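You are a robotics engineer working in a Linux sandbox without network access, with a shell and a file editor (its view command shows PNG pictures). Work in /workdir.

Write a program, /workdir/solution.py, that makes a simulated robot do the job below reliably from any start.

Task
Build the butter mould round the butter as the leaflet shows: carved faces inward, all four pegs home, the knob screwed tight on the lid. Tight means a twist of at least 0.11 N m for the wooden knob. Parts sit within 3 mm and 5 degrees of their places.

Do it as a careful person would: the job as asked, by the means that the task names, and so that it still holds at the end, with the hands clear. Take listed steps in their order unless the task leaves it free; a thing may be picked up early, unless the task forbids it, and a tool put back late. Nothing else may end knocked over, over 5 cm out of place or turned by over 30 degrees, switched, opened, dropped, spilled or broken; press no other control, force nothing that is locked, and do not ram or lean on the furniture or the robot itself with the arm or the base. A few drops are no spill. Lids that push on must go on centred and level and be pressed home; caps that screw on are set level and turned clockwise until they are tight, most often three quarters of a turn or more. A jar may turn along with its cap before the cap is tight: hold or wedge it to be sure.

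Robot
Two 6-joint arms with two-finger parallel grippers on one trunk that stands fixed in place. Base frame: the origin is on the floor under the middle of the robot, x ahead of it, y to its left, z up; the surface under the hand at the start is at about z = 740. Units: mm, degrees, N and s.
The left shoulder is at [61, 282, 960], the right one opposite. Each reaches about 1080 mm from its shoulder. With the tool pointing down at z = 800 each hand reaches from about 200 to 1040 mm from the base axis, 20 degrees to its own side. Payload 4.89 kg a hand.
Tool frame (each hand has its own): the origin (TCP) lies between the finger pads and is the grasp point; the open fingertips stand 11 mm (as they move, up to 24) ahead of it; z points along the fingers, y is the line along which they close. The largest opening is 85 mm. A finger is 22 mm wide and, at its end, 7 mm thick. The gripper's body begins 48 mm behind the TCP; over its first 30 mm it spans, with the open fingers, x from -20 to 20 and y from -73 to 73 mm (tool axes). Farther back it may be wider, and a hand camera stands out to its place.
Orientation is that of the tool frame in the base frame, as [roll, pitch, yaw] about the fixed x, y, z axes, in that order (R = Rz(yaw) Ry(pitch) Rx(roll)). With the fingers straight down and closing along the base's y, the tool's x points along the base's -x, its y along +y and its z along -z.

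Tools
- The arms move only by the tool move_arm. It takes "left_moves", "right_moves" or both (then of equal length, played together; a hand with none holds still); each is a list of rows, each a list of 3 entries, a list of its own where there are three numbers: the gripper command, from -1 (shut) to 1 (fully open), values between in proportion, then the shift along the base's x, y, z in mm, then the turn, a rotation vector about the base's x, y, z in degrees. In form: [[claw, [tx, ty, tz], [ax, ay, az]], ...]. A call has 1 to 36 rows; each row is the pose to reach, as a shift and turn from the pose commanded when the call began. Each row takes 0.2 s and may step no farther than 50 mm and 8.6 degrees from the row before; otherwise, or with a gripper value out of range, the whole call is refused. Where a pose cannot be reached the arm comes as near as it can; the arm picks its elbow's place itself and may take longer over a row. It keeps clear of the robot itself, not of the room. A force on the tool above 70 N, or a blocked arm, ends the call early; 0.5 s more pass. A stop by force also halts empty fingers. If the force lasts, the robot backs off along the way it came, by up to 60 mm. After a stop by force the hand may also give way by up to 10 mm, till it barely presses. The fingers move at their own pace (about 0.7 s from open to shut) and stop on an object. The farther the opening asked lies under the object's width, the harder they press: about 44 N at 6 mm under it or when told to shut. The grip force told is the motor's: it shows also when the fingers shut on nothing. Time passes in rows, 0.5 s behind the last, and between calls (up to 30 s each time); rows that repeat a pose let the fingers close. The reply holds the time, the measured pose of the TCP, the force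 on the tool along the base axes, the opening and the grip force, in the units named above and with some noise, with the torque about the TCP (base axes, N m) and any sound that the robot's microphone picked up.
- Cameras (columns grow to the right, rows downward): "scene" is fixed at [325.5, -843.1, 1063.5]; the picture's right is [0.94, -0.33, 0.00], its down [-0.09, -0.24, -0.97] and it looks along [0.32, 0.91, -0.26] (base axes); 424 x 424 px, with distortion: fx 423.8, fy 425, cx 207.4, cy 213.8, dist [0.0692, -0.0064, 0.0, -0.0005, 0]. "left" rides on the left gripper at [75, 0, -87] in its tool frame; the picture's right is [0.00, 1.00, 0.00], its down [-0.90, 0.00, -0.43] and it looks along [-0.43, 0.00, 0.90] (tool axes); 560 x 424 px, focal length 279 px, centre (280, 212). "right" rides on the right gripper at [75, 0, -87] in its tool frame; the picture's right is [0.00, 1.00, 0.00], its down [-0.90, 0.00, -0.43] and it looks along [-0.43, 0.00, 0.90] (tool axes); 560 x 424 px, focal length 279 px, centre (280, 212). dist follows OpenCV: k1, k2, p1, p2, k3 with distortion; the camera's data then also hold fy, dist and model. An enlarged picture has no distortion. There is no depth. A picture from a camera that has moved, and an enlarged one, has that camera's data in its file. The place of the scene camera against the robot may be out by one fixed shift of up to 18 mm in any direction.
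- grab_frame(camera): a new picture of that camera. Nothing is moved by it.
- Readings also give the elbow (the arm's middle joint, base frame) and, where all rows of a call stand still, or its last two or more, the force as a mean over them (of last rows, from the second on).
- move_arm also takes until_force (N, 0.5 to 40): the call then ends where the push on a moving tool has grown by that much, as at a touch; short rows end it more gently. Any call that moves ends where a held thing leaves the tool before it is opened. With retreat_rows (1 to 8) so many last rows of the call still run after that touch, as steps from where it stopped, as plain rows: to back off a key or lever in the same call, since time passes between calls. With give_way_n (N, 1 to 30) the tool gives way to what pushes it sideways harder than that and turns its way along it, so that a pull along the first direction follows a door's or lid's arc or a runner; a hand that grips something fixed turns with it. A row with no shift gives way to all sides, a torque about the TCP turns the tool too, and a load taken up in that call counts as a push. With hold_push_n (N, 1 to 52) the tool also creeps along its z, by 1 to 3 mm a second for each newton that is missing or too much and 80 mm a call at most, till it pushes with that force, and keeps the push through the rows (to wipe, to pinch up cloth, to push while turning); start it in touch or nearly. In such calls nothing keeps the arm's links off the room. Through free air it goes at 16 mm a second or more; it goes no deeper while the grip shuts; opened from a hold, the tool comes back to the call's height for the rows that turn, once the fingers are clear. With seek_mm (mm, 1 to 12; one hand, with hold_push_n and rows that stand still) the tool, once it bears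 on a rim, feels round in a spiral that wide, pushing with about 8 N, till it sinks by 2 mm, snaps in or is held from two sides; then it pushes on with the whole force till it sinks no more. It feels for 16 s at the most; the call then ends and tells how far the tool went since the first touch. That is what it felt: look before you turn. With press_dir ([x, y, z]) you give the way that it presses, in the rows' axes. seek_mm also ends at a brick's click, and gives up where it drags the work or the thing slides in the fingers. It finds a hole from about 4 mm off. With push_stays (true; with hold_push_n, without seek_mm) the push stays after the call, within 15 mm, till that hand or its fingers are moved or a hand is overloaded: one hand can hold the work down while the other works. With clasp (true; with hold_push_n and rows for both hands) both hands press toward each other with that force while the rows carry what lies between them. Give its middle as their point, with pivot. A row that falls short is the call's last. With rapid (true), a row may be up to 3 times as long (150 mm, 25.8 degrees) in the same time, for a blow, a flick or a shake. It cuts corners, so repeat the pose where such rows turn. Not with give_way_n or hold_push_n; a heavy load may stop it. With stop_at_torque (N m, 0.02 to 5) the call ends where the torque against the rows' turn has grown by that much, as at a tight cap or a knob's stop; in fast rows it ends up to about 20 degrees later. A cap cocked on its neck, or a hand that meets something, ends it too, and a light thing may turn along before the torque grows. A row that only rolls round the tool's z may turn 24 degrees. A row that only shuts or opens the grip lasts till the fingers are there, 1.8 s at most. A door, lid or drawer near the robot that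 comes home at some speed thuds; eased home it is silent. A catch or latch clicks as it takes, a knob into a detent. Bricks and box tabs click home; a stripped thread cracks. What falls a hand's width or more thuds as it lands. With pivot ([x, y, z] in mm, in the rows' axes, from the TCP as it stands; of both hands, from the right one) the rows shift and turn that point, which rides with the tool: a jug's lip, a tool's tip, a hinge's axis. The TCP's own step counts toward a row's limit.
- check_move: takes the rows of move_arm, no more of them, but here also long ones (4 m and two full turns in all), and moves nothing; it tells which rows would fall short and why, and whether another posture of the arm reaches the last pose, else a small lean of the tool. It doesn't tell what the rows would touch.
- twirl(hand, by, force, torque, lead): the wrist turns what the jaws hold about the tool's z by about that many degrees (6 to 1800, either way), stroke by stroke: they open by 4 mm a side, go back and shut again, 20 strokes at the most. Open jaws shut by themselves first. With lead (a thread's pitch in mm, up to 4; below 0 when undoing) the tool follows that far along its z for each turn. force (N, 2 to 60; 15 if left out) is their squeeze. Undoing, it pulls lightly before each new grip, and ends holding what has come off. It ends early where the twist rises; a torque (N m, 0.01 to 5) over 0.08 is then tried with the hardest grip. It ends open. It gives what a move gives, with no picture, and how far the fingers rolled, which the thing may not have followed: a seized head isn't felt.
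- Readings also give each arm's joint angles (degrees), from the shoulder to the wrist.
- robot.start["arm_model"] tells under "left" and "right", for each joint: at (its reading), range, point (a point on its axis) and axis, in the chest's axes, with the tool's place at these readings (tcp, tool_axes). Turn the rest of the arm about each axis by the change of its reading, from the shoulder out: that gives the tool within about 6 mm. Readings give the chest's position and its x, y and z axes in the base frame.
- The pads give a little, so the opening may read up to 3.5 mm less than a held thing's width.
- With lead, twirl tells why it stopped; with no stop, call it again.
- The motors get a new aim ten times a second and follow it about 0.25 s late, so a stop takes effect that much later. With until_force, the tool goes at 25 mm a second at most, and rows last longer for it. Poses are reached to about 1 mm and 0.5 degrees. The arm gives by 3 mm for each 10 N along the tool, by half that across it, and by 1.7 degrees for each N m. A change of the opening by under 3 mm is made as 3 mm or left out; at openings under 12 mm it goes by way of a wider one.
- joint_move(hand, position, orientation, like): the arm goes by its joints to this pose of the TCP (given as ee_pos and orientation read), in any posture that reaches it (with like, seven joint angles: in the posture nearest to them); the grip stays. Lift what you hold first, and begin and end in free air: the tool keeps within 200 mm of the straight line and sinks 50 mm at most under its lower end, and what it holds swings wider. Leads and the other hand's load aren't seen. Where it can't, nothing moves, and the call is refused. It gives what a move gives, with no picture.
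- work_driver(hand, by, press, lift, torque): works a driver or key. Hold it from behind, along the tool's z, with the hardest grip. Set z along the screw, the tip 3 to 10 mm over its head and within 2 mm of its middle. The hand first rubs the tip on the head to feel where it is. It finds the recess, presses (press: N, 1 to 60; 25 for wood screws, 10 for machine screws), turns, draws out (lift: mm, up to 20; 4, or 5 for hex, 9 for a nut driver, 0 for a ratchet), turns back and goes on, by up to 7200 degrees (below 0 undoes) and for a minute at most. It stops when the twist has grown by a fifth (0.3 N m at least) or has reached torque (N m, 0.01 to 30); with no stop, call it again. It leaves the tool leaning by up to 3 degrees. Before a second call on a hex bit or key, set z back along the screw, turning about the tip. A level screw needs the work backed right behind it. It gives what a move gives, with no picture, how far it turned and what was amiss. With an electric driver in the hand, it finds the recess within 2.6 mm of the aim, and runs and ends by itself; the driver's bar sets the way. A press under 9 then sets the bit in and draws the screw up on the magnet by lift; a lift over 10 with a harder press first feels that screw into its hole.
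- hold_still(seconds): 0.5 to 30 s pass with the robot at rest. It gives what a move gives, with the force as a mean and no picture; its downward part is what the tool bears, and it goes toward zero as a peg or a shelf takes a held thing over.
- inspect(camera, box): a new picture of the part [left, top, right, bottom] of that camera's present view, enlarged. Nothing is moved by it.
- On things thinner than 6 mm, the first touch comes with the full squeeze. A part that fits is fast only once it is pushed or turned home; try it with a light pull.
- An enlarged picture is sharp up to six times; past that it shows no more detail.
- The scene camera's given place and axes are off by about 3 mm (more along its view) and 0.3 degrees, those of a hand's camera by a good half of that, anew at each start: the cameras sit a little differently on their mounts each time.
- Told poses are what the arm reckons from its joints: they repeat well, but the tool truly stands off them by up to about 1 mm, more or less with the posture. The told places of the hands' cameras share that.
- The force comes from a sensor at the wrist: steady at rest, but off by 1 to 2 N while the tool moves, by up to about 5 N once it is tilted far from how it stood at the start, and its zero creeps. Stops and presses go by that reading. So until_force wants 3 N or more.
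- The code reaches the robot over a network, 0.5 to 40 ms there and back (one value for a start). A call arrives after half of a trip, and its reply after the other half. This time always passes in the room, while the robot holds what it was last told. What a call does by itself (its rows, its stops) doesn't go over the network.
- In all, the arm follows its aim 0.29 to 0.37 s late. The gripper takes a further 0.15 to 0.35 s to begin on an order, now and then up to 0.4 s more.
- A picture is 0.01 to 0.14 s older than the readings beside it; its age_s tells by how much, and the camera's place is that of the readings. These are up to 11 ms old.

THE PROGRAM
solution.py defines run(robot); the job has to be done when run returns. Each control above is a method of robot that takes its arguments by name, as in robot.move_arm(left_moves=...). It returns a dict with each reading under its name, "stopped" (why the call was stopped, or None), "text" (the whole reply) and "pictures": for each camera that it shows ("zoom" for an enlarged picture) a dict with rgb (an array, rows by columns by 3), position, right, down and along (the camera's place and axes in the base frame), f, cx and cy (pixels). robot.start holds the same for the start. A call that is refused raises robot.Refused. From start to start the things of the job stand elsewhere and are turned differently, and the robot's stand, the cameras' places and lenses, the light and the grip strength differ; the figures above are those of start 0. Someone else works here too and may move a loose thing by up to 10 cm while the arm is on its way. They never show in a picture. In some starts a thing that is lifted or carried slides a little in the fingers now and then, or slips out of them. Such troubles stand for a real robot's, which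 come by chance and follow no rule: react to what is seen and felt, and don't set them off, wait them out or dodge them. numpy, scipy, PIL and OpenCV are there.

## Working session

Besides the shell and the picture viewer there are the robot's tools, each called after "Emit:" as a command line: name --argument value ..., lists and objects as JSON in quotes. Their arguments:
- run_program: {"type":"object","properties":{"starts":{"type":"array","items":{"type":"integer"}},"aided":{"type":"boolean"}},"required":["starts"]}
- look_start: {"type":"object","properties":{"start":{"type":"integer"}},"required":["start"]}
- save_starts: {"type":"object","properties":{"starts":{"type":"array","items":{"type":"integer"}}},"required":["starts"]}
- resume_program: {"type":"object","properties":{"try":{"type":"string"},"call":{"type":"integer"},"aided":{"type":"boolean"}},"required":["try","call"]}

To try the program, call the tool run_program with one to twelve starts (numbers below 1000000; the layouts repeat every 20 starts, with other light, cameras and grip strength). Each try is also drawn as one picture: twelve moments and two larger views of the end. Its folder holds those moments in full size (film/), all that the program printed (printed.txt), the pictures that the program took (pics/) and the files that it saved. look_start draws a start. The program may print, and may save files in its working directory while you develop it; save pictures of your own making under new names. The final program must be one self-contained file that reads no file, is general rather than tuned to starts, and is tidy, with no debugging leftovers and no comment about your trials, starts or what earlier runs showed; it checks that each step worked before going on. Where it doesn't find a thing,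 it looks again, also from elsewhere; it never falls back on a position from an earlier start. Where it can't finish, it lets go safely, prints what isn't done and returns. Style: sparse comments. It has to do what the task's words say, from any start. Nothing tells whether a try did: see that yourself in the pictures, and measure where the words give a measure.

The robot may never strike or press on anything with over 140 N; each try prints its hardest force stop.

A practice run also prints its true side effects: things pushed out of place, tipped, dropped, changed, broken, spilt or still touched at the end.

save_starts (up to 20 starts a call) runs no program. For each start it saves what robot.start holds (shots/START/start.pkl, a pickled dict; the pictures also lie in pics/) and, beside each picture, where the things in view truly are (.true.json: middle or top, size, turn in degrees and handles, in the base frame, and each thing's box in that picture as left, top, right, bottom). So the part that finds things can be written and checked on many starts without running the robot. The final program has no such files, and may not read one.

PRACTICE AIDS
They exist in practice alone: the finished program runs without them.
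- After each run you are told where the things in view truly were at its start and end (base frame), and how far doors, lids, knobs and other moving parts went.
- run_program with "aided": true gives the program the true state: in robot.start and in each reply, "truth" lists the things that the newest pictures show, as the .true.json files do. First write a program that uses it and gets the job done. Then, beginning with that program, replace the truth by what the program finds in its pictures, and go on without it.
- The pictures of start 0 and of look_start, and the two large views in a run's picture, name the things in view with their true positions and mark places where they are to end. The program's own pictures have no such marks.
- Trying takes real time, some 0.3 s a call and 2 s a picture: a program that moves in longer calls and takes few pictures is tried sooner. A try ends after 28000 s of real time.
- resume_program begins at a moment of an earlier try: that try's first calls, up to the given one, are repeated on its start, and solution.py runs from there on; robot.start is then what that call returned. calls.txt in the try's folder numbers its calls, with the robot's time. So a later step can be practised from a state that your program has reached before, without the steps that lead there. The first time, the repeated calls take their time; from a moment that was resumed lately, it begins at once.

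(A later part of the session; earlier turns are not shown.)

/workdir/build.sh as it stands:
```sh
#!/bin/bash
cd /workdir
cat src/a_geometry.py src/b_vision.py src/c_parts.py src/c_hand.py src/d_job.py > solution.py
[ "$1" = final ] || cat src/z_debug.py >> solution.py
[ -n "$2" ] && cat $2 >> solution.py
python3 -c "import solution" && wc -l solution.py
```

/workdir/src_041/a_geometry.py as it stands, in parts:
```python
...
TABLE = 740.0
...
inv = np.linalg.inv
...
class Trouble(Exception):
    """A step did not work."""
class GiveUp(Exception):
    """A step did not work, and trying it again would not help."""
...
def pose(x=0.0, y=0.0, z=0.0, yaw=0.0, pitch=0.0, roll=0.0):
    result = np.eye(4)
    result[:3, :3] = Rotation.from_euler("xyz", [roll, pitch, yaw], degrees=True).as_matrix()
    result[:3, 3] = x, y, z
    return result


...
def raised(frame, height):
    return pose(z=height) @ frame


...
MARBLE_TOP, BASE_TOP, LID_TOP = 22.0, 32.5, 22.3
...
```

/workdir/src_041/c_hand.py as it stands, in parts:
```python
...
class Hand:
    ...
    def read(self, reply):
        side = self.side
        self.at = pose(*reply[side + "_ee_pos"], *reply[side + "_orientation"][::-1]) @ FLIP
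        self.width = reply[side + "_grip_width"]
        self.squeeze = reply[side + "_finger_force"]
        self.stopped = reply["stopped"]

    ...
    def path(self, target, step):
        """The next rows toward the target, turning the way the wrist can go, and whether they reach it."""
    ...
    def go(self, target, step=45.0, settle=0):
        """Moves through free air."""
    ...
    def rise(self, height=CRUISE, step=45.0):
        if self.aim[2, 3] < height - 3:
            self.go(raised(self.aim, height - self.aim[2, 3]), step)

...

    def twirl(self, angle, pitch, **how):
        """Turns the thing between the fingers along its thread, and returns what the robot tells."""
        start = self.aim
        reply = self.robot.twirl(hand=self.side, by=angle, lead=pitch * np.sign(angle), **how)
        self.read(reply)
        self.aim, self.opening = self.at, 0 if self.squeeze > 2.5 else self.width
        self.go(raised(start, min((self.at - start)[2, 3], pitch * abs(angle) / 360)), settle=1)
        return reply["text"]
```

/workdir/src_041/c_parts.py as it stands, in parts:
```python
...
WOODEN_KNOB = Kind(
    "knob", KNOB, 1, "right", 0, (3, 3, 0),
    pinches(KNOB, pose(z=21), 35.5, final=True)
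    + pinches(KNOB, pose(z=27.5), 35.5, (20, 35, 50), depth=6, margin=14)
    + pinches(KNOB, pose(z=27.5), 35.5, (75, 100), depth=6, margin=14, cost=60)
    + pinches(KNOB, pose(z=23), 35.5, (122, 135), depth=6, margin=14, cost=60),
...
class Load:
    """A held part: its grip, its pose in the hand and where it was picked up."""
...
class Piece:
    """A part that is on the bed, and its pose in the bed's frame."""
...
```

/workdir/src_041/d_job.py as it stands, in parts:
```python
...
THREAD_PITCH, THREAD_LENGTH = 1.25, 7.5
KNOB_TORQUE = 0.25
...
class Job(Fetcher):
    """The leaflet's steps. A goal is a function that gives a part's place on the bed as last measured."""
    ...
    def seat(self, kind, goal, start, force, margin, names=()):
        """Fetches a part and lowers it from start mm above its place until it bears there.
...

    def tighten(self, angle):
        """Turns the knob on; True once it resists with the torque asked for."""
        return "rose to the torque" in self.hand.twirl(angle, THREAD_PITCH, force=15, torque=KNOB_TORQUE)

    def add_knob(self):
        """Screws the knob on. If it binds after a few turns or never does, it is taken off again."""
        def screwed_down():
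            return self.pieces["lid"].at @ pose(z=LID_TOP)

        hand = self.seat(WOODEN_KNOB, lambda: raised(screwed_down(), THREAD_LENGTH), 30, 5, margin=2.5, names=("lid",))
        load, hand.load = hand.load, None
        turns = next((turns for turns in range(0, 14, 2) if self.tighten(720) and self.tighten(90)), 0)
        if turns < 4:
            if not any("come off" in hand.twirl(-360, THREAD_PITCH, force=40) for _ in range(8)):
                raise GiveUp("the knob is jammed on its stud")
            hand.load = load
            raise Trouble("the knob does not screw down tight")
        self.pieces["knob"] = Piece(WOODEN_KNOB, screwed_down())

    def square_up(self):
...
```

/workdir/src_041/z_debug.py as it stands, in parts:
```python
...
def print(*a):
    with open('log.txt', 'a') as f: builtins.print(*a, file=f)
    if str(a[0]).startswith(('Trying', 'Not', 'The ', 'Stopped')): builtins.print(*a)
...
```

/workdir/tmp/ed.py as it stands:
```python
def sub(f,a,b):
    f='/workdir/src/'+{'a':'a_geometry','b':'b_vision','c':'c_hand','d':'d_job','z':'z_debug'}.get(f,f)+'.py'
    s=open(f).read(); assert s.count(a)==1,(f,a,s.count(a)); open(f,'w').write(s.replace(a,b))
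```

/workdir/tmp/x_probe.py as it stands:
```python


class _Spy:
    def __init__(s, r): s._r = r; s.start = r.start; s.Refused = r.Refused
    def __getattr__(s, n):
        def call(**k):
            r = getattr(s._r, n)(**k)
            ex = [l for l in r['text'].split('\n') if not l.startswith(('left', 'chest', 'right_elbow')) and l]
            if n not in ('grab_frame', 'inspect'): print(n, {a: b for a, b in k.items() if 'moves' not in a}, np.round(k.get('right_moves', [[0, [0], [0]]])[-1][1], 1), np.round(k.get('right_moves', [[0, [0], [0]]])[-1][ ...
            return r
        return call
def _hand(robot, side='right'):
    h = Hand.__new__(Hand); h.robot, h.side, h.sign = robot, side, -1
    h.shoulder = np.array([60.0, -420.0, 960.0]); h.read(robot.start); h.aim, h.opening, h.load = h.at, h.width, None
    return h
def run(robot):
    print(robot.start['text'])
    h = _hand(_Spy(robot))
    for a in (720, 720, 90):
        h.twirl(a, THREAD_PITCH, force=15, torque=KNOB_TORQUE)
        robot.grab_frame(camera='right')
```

```bash
cd /workdir && sed -n 312,334p runs/042_start136/calls.txt; ls runs/042_start136/pics | tail -12; ls runs/042_start137/pics | tail -12; python3 - <<'E'
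from PIL import Image
import glob, json
W=Image.new('RGB',(3*560,2*424))
for r,s in enumerate((136,137)):
    f=sorted(glob.glob(f'runs/042_start{s}/pics/*.png'))
    f=f[-3:] if s==136 else f[-4:-1]
    for k,p in enumerate(f):
        W.paste(Image.open(p).convert('RGB').resize((560,424)),(k*560,r*424))
        j=json.load(open(p[:-3]+'json')); print(p,j.get('position'))
W.save('tmp/o.png')
E
```

```text
312 532.6 s grab_frame
313 535.2 s move_arm
314 535.2 s grab_frame
315 537.7 s move_arm
316 544.0 s move_arm
317 545.3 s move_arm
318 545.3 s inspect
319 547.2 s move_arm
320 548.5 s move_arm
321 550.2 s move_arm
322 552.3 s move_arm
323 553.6 s move_arm
324 555.1 s move_arm
325 558.4 s move_arm
326 559.7 s move_arm
327 559.7 s grab_frame
328 561.4 s move_arm
329 563.7 s move_arm
330 566.2 s move_arm
331 621.5 s twirl
332 622.6 s move_arm
333 678.0 s twirl
334 679.1 s move_arm
348_right.json
348_right.png
355_right.json
355_right.png
358_right.json
358_right.png
360_right.json
360_right.png
365_zoom.json
365_zoom.png
374_right.json
374_right.png
352_right.json
352_right.png
356_zoom.json
356_zoom.png
365_right.json
365_right.png
386_right.json
386_right.png
400_right.json
400_right.png
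414_right.json
414_right.png
runs/042_start136/pics/360_right.png [625.4, -281.2, 1167.7]
runs/042_start136/pics/365_zoom.png [697.3, -477.9, 916.5]
runs/042_start136/pics/374_right.png [451.5, -30.6, 1027.8]
runs/042_start137/pics/365_right.png [536.2, -14.4, 1026.9]
runs/042_start137/pics/386_right.png [537.4, 26.8, 1042.7]
runs/042_start137/pics/400_right.png [537.1, 26.2, 1042.9]
```

View /workdir/tmp/o.png

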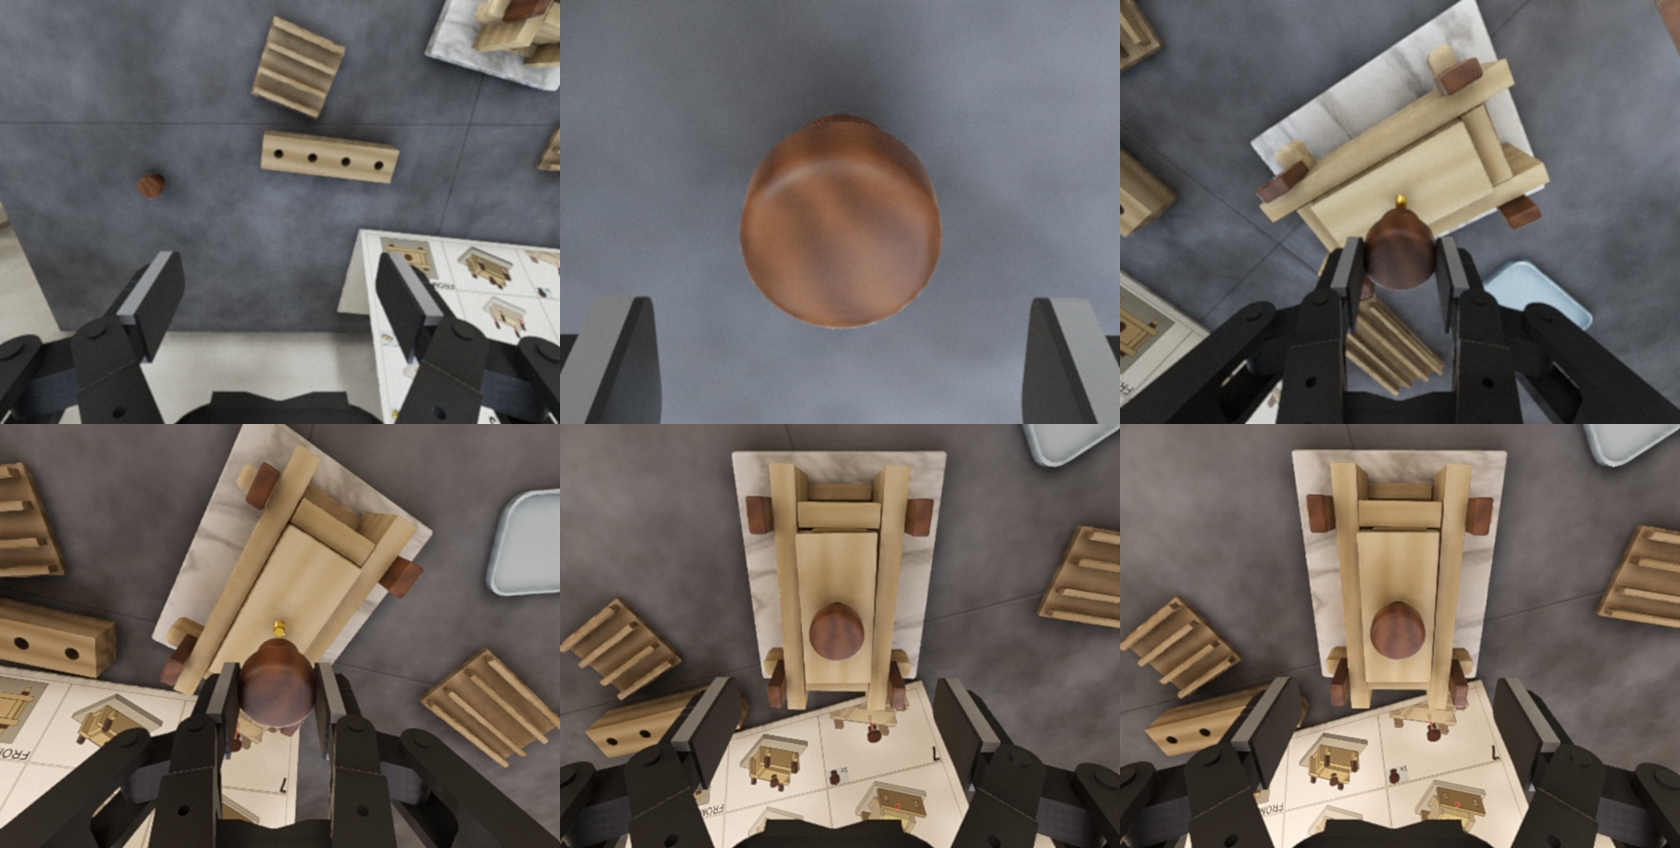

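```bash
cd /workdir && grep -n -m1 -B2 twirl runs/042_start137/calls.txt; python3 - <<'E'
import re
p='tmp/x_probe.py'; s=open(p).read()
s=s.replace("for a in (720, 720, 90):","for a in (720, 720):").replace("print(robot.start['text'])","print(robot.start['right_ee_pos'], robot.start['right_force'], robot.start['right_grip_width'])")
s=s.replace("h.at, h.width, None","h.at, 0, None").replace("('left', 'chest', 'right_elbow')","('left', 'chest', 'right_elbow', 'right_joint', 'right joints', 'right_wrist')")
open(p,'w').write(s)
E
./build.sh final tmp/x_probe.py
```

```text
324-324 548.5 s move_arm
325-325 551.2 s move_arm
326:326 606.3 s twirl
1774 solution.py
```

Emit:
resume_program --try "042_start136" --call 330

```text
start 136: the program ran to its end; ended at 680 s after 6 calls; force stops 0; side effects: none; picture: runs/044_start136/film.png
truly, at the start (base frame, mm): marble bed middle [504.0, 26.0, 756.0], turned -13.0 degrees; end board middle [589.0, -248.0, 785.0], turned -20.0 degrees; carved side middle [683.0, 215.0, 785.0], turned -96.0 degrees; end board middle [641.0, -268.0, 785.0], turned -20.0 degrees; carved side middle [739.0, 208.0, 785.0], turned -96.0 degrees; locking peg middle [736.0, -139.0, 785.0], turned -97.0 degrees; locking peg middle [730.0, -187.0, 785.0], turned -97.0 degrees; locking peg middle [725.0, -235.0, 785.0], turned -97.0 degrees; locking peg middle [719.0, -283.0, 785.0], turned -97.0 degrees; cold butter middle [517.0, 291.0, 771.0], turned -84.0 degrees; mould lid middle [482.0, -288.0, 757.0], turned 98.0 degrees; wooden knob middle [773.0, -478.0, 759.0], turned -95.0 degrees; peg block middle [727.0, -211.0, 760.0], turned -97.0 degrees; short draining stand middle [615.0, -258.0, 750.0], turned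 -110.0 degrees; long draining stand middle [711.0, 211.0, 750.0], turned -96.0 degrees; blue dish middle [517.0, 291.0, 746.0], turned -84.0 degrees
truly, at the end (base frame, mm): marble bed middle [504.0, 26.0, 756.0], turned -13.0 degrees; end board middle [570.0, 9.0, 800.0], turned -14.0 degrees; carved side middle [496.0, -11.0, 800.0], turned 166.0 degrees; end board middle [438.0, 41.0, 800.0], turned -14.0 degrees; carved side middle [513.0, 61.0, 800.0], turned -14.0 degrees; locking peg middle [449.0, 90.0, 819.0], turned 166.0 degrees; locking peg middle [426.0, -8.0, 819.0], turned 166.0 degrees; locking peg middle [558.0, -40.0, 820.0], turned 166.0 degrees; locking peg middle [582.0, 59.0, 820.0], turned 166.0 degrees; cold butter middle [505.0, 26.0, 800.0], turned -13.0 degrees; mould lid middle [504.0, 25.0, 844.0], turned 165.0 degrees; wooden knob middle [504.0, 25.0, 871.0], turned -55.0 degrees; blue dish middle [517.0, 291.0, 746.0], turned -84.0 degrees; long draining stand middle [711.0, 211.0, 750.0], turned -96.0 degrees; short draining stand middle [615.0, -258.0, 750.0], turned -110.0 degrees; peg block middle [727.0, -211.0, 760.0], turned -97.0 degrees
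[503.7, 24.2, 908.2] [0.2, 0.1, 0.4] 35.2
twirl {'hand': 'right', 'by': 720, 'lead': np.float64(1.25), 'force': 15, 'torque': 0.25} [0] [0] t: 621.5 | ee_pos: [503.2, 23.8, 906.9] | orientation: [179.6, 0.4, -133.7] | force: [-0.3, 0.1, 0.2] | mean force: [-0.53, 0.13, 0.34] | grip_width: 52.0 | finger_force: 0.0 | fingers rolled: 720.0 | strokes: 6
move_arm {} [0.5 0.4 0. ] [-0.7 -0.3  0.2] t: 622.6 | ee_pos: [503.8, 24.3, 907.0] | orientation: [-179.4, 0.1, -133.2] | force: [-0.2, 0.1, 0.2] | grip_width: 52.0 | finger_force: 0.0
twirl {'hand': 'right', 'by': 720, 'lead': np.float64(1.25), 'force': 15, 'torque': 0.25} [0] [0] t: 678.7 | ee_pos: [504.0, 24.9, 905.3] | orientation: [-179.4, -0.1, -133.1] | force: [-0.9, -0.1, 0.1] | mean force: [-0.5, -0.01, 0.29] | grip_width: 52.0 | finger_force: 0.0 | fingers rolled: 720.0 | strokes: 6
move_arm {} [-0.3 -0.7  0. ] [ 0.4  0.1 -0.4] t: 679.8 | ee_pos: [503.9, 24.8, 905.3] | orientation: [-179.6, 0.3, -133.5] | force: [-0.9, 0.0, 0.6] | grip_width: 52.0 | finger_force: 0.0
```

```bash
cd /workdir && grep -h "twirl" runs/03[5678]_start*/log.txt | grep -o "fingers rolled.*\]" | sort | uniq -c | sort -k1nr | head -40; cat tmp/ed.py; python3 - <<'E'
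import sys; sys.path.insert(0,'tmp')
from ed import sub
sub('c', '''    def twirl(self, angle, pitch, **how):
        """Turns the thing between the fingers along its thread, and returns what the robot tells."""
        start = self.aim
        reply = self.robot.twirl(hand=self.side, by=angle, lead=pitch * np.sign(angle), **how)
        self.read(reply)
        self.aim, self.opening = self.at, 0 if self.squeeze > 2.5 else self.width
        self.go(raised(start, min((self.at - start)[2, 3], pitch * abs(angle) / 360)), settle=1)
        return reply["text"]
''', '''    def twirl(self, angle, pitch, grasp, opening, **how):
        """Turns a thing along its thread and returns what the robot tells.

        Unless the thing has come off, the fingers then open and the hand goes back to the grasp.
        """
        reply = self.robot.twirl(hand=self.side, by=angle, lead=pitch * np.sign(angle), **how)
        self.read(reply)
        self.aim, self.opening = self.at, 0
        if "come off" in reply["text"]:
            grasp = raised(grasp, (self.at - grasp)[2, 3])
        else:
            self.grip(opening)
        self.go(grasp, 5, settle=1)
        return reply["text"]
''')
sub('d', '''    def tighten(self, angle):
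        """Turns the knob on; True once it resists with the torque asked for."""
        return "rose to the torque" in self.hand.twirl(angle, THREAD_PITCH, force=15, torque=KNOB_TORQUE)

    def add_knob(self):
        """Screws the knob on. If it binds after a few turns or never does, it is taken off again."""
        def screwed_down():
            return self.pieces["lid"].at @ pose(z=LID_TOP)

        hand = self.seat(WOODEN_KNOB, lambda: raised(screwed_down(), THREAD_LENGTH), 30, 5, margin=2.5, names=("lid",))
        load, hand.load = hand.load, None
        turns = next((turns for turns in range(0, 14, 2) if self.tighten(720) and self.tighten(90)), 0)
        if turns < 4:
            if not any("come off" in hand.twirl(-360, THREAD_PITCH, force=40) for _ in range(8)):
                raise GiveUp("the knob is jammed on its stud")
            hand.load = load
            raise Trouble("the knob does not screw down tight")
        self.pieces["knob"] = Piece(WOODEN_KNOB, screwed_down())
''', '''    def screw_down(self, level):
        """Catches the knob's thread, then takes a full grip with the hand at that level and turns it tight.

        If it binds after a few turns or never does, it is taken off again.
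        """
        hand, load = self.hand, self.hand.load
        grasp = raised(hand.aim, level - hand.aim[2, 3])
        twirl = functools.partial(hand.twirl, pitch=THREAD_PITCH, grasp=grasp, opening=load.grip.width + load.grip.margin)

        def tight_within(angle):
            return "rose to the torque" in twirl(angle, force=15, torque=KNOB_TORQUE)

        hand.load = None
        tight_within(120)
        turns = next((turns for turns in range(0, 14, 2) if tight_within(720) and tight_within(90)), 0)
        if turns < 4:
            if not any("come off" in twirl(-360, force=40) for _ in range(8)):
                raise GiveUp("the knob is jammed on its stud")
            hand.load = load
            raise Trouble("the knob does not screw down tight")

    def add_knob(self):
        def home():
            return self.pieces["lid"].at @ pose(z=LID_TOP)

        hand = self.seat(WOODEN_KNOB, lambda: raised(home(), THREAD_LENGTH), 30, 5, margin=2.5, names=("lid",))
        self.screw_down((self.bed @ home() @ hand.load.grip.frame)[2, 3])
        self.pieces["knob"] = Piece(WOODEN_KNOB, home())
''')
sub('d','''        twirl = functools.partial(hand.twirl, pitch=THREAD_PITCH, grasp=grasp, opening=load.grip.width + load.grip.margin)
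''','''        opening = load.grip.width + load.grip.margin
        twirl = functools.partial(hand.twirl, pitch=THREAD_PITCH, grasp=grasp, opening=opening)
''')
p='tmp/x_probe.py'; s=open(p).read()
s=s[:s.index("    for a in (720, 720):")]+'''    job = Job.__new__(Job); job.hand = h
    grip = WOODEN_KNOB.grips[0]
    h.load = Load(WOODEN_KNOB, grip, inv(grip.frame), None)
    level = (pose(z=TABLE + BASE_TOP + 55 + LID_TOP) @ grip.frame)[2, 3]
    print('level', level)
    job.screw_down(level)
    h.rise()
'''
open(p,'w').write(s)
E
./build.sh final tmp/x_probe.py
```

```text
     74 fingers rolled: 720.0', 'strokes: 6']
     15 fingers rolled: 1.0', 'strokes: 2', 'stopped: the twist at the wrist rose to the torque asked for']
     10 fingers rolled: 6.0', 'strokes: 2', 'stopped: the twist at the wrist rose to the torque asked for']
      8 fingers rolled: 8.0', 'strokes: 2', 'stopped: the twist at the wrist rose to the torque asked for']
      6 fingers rolled: 7.0', 'strokes: 2', 'stopped: the twist at the wrist rose to the torque asked for']
      3 fingers rolled: 100.0', 'strokes: 2']
      3 fingers rolled: 13.0', 'strokes: 2', 'stopped: the twist at the wrist rose to the torque asked for']
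      2 fingers rolled: 5.0', 'strokes: 2', 'stopped: the twist at the wrist rose to the torque asked for']
      1 fingers rolled: -340.0', 'strokes: 3', 'stopped: it has come off its thread and is still held']
      1 fingers rolled: 0.0', 'strokes: 2', 'stopped: the twist at the wrist rose to the torque asked for']
      1 fingers rolled: 12.0', 'strokes: 2', 'stopped: the twist at the wrist rose to the torque asked for']
      1 fingers rolled: 14.0', 'strokes: 2', 'stopped: the twist at the wrist rose to the torque asked for']
      1 fingers rolled: 2.0', 'strokes: 2', 'stopped: the twist at the wrist rose to the torque asked for']
      1 fingers rolled: 200.0', 'strokes: 3']
      1 fingers rolled: 694.0', 'strokes: 7', 'stopped: the twist at the wrist rose to the torque asked for']
      1 fingers rolled: 9.0', 'strokes: 2', 'stopped: the twist at the wrist rose to the torque asked for']
def sub(f,a,b):
    f='/workdir/src/'+{'a':'a_geometry','b':'b_vision','c':'c_hand','d':'d_job','z':'z_debug'}.get(f,f)+'.py'
    s=open(f).read(); assert s.count(a)==1,(f,a,s.count(a)); open(f,'w').write(s.replace(a,b))
1795 solution.py
```

Emit:
resume_program --try "042_start136" --call 330

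```text
start 136: the program ran to its end; ended at 766 s after 16 calls; force stops 0; side effects: none; picture: runs/045_start136/film.png
truly, at the start (base frame, mm): marble bed middle [504.0, 26.0, 756.0], turned -13.0 degrees; end board middle [589.0, -248.0, 785.0], turned -20.0 degrees; carved side middle [683.0, 215.0, 785.0], turned -96.0 degrees; end board middle [641.0, -268.0, 785.0], turned -20.0 degrees; carved side middle [739.0, 208.0, 785.0], turned -96.0 degrees; locking peg middle [736.0, -139.0, 785.0], turned -97.0 degrees; locking peg middle [730.0, -187.0, 785.0], turned -97.0 degrees; locking peg middle [725.0, -235.0, 785.0], turned -97.0 degrees; locking peg middle [719.0, -283.0, 785.0], turned -97.0 degrees; cold butter middle [517.0, 291.0, 771.0], turned -84.0 degrees; mould lid middle [482.0, -288.0, 757.0], turned 98.0 degrees; wooden knob middle [773.0, -478.0, 759.0], turned -95.0 degrees; peg block middle [727.0, -211.0, 760.0], turned -97.0 degrees; short draining stand middle [615.0, -258.0, 750.0], turned -110.0 degrees; long draining stand middle [711.0, 211.0, 750.0], turned -96.0 degrees; blue dish middle [517.0, 291.0, 746.0], turned -84.0 degrees
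truly, at the end (base frame, mm): marble bed middle [504.0, 26.0, 756.0], turned -13.0 degrees; end board middle [570.0, 8.0, 800.0], turned -14.0 degrees; carved side middle [495.0, -10.0, 800.0], turned 165.0 degrees; end board middle [438.0, 43.0, 800.0], turned -14.0 degrees; carved side middle [514.0, 62.0, 800.0], turned -15.0 degrees; locking peg middle [451.0, 93.0, 820.0], turned 165.0 degrees; locking peg middle [426.0, -6.0, 819.0], turned 165.0 degrees; locking peg middle [558.0, -41.0, 820.0], turned 165.0 degrees; locking peg middle [583.0, 58.0, 820.0], turned 165.0 degrees; cold butter middle [504.0, 26.0, 800.0], turned -13.0 degrees; mould lid middle [505.0, 26.0, 844.0], turned 167.0 degrees; wooden knob middle [505.0, 26.0, 869.0], turned -56.0 degrees; blue dish middle [517.0, 291.0, 746.0], turned -84.0 degrees; long draining stand middle [711.0, 211.0, 750.0], turned -96.0 degrees; short draining stand middle [615.0, -258.0, 750.0], turned -110.0 degrees; peg block middle [727.0, -211.0, 760.0], turned -97.0 degrees
e: [-0.5, 0.2, 0.1] | grip_width: 52.0 | finger_force: 0.1
twirl {'hand': 'right', 'by': 720, 'lead': np.float64(1.25), 'force': 15, 'torque': 0.25} [0] [0] t: 692.3 | ee_pos: [503.9, 25.0, 893.1] | orientation: [-179.3, 0.6, -133.1] | force: [-0.6, 0.2, 0.6] | mean force: [-0.5, 0.03, 0.51] | grip_width: 52.4 | finger_force: 0.1 | fingers rolled: 720.0 | strokes: 6
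move_arm {} [0. 0. 0.] [-0.  0.  0.] t: 693.1 | ee_pos: [504.0, 25.0, 893.1] | orientation: [-179.3, 0.6, -133.1] | force: [-0.7, 0.1, 0.4] | mean force: [-0.48, 0.05, 0.49] | grip_width: 52.4 | finger_force: 0.1
move_arm {} [-0.2 -0.8  0.7] [-0.1  0.6 -0.4] t: 694.2 | ee_pos: [503.7, 23.6, 893.9] | orientation: [-179.4, 0.1, -133.6] | force: [-0.5, -0.3, 0.4] | grip_width: 52.4 | finger_force: 0.0
twirl {'hand': 'right', 'by': 720, 'lead': np.float64(1.25), 'force': 15, 'torque': 0.25} [0] [0] t: 746.9 | ee_pos: [504.4, 25.7, 892.5] | orientation: [-179.2, 0.1, -164.3] | force: [-0.4, 0.0, 0.3] | mean force: [-0.58, 0.2, 0.17] | grip_width: 52.9 | finger_force: 0.0 | fingers rolled: 596.0 | strokes: 6 | stopped: the twist at the wrist rose to the torque asked for
move_arm {} [0. 0. 0.] [0. 0. 0.] t: 747.8 | ee_pos: [504.4, 25.7, 892.5] | orientation: [-179.2, 0.1, -164.3] | force: [-0.5, -0.1, 0.1] | mean force: [-0.56, 0.1, 0.19] | grip_width: 52.9 | finger_force: 0.1
move_arm {} [-0.7 -1.5  1.3] [ 0.4  0.3 30.8] t: 749.5 | ee_pos: [503.9, 24.2, 893.8] | orientation: [-179.5, 0.1, -133.3] | force: [-0.5, 0.2, 0.0] | grip_width: 52.9 | finger_force: 0.2
twirl {'hand': 'right', 'by': 90, 'lead': np.float64(1.25), 'force': 15, 'torque': 0.25} [0] [0] t: 763.3 | ee_pos: [503.4, 24.5, 893.9] | orientation: [-179.7, -0.1, -139.7] | force: [-0.3, 0.5, 0.5] | mean force: [-0.43, 0.31, 0.23] | grip_width: 52.4 | finger_force: 0.0 | fingers rolled: 1.0 | strokes: 2 | stopped: the twist at the wrist rose to the torque asked for
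move_arm {} [0. 0. 0.] [-0. -0.  0.] t: 764.2 | ee_pos: [503.4, 24.5, 893.9] | orientation: [-179.7, -0.1, -139.7] | force: [-0.4, -0.1, 0.4] | mean force: [-0.45, 0.26, 0.31] | grip_width: 52.4 | finger_force: 0.0
move_arm {} [ 0.3 -0.3 -0.1] [ 0.1 -0.1  6.2] t: 765.3 | ee_pos: [503.4, 24.5, 893.9] | orientation: [-179.6, 0.2, -133.3] | force: [-0.6, 0.3, 0.1] | grip_width: 52.4 | finger_force: 0.1
move_arm {} [ 0.   0.  71.2] [0. 0. 0.] t: 766.4 | ee_pos: [503.5, 24.3, 964.9] | orientation: [-179.6, 0.3, -133.3] | force: [-0.8, 0.4, -0.4] | grip_width: 52.4 | finger_force: 0.0
```

```bash
cd /workdir && ./build.sh final && awk 'length>120' solution.py; rm -rf __pycache__; cp solution.py tmp/final_046.py; grep -n "_Spy\|tighten(" solution.py
```

```text
1770 solution.py
```

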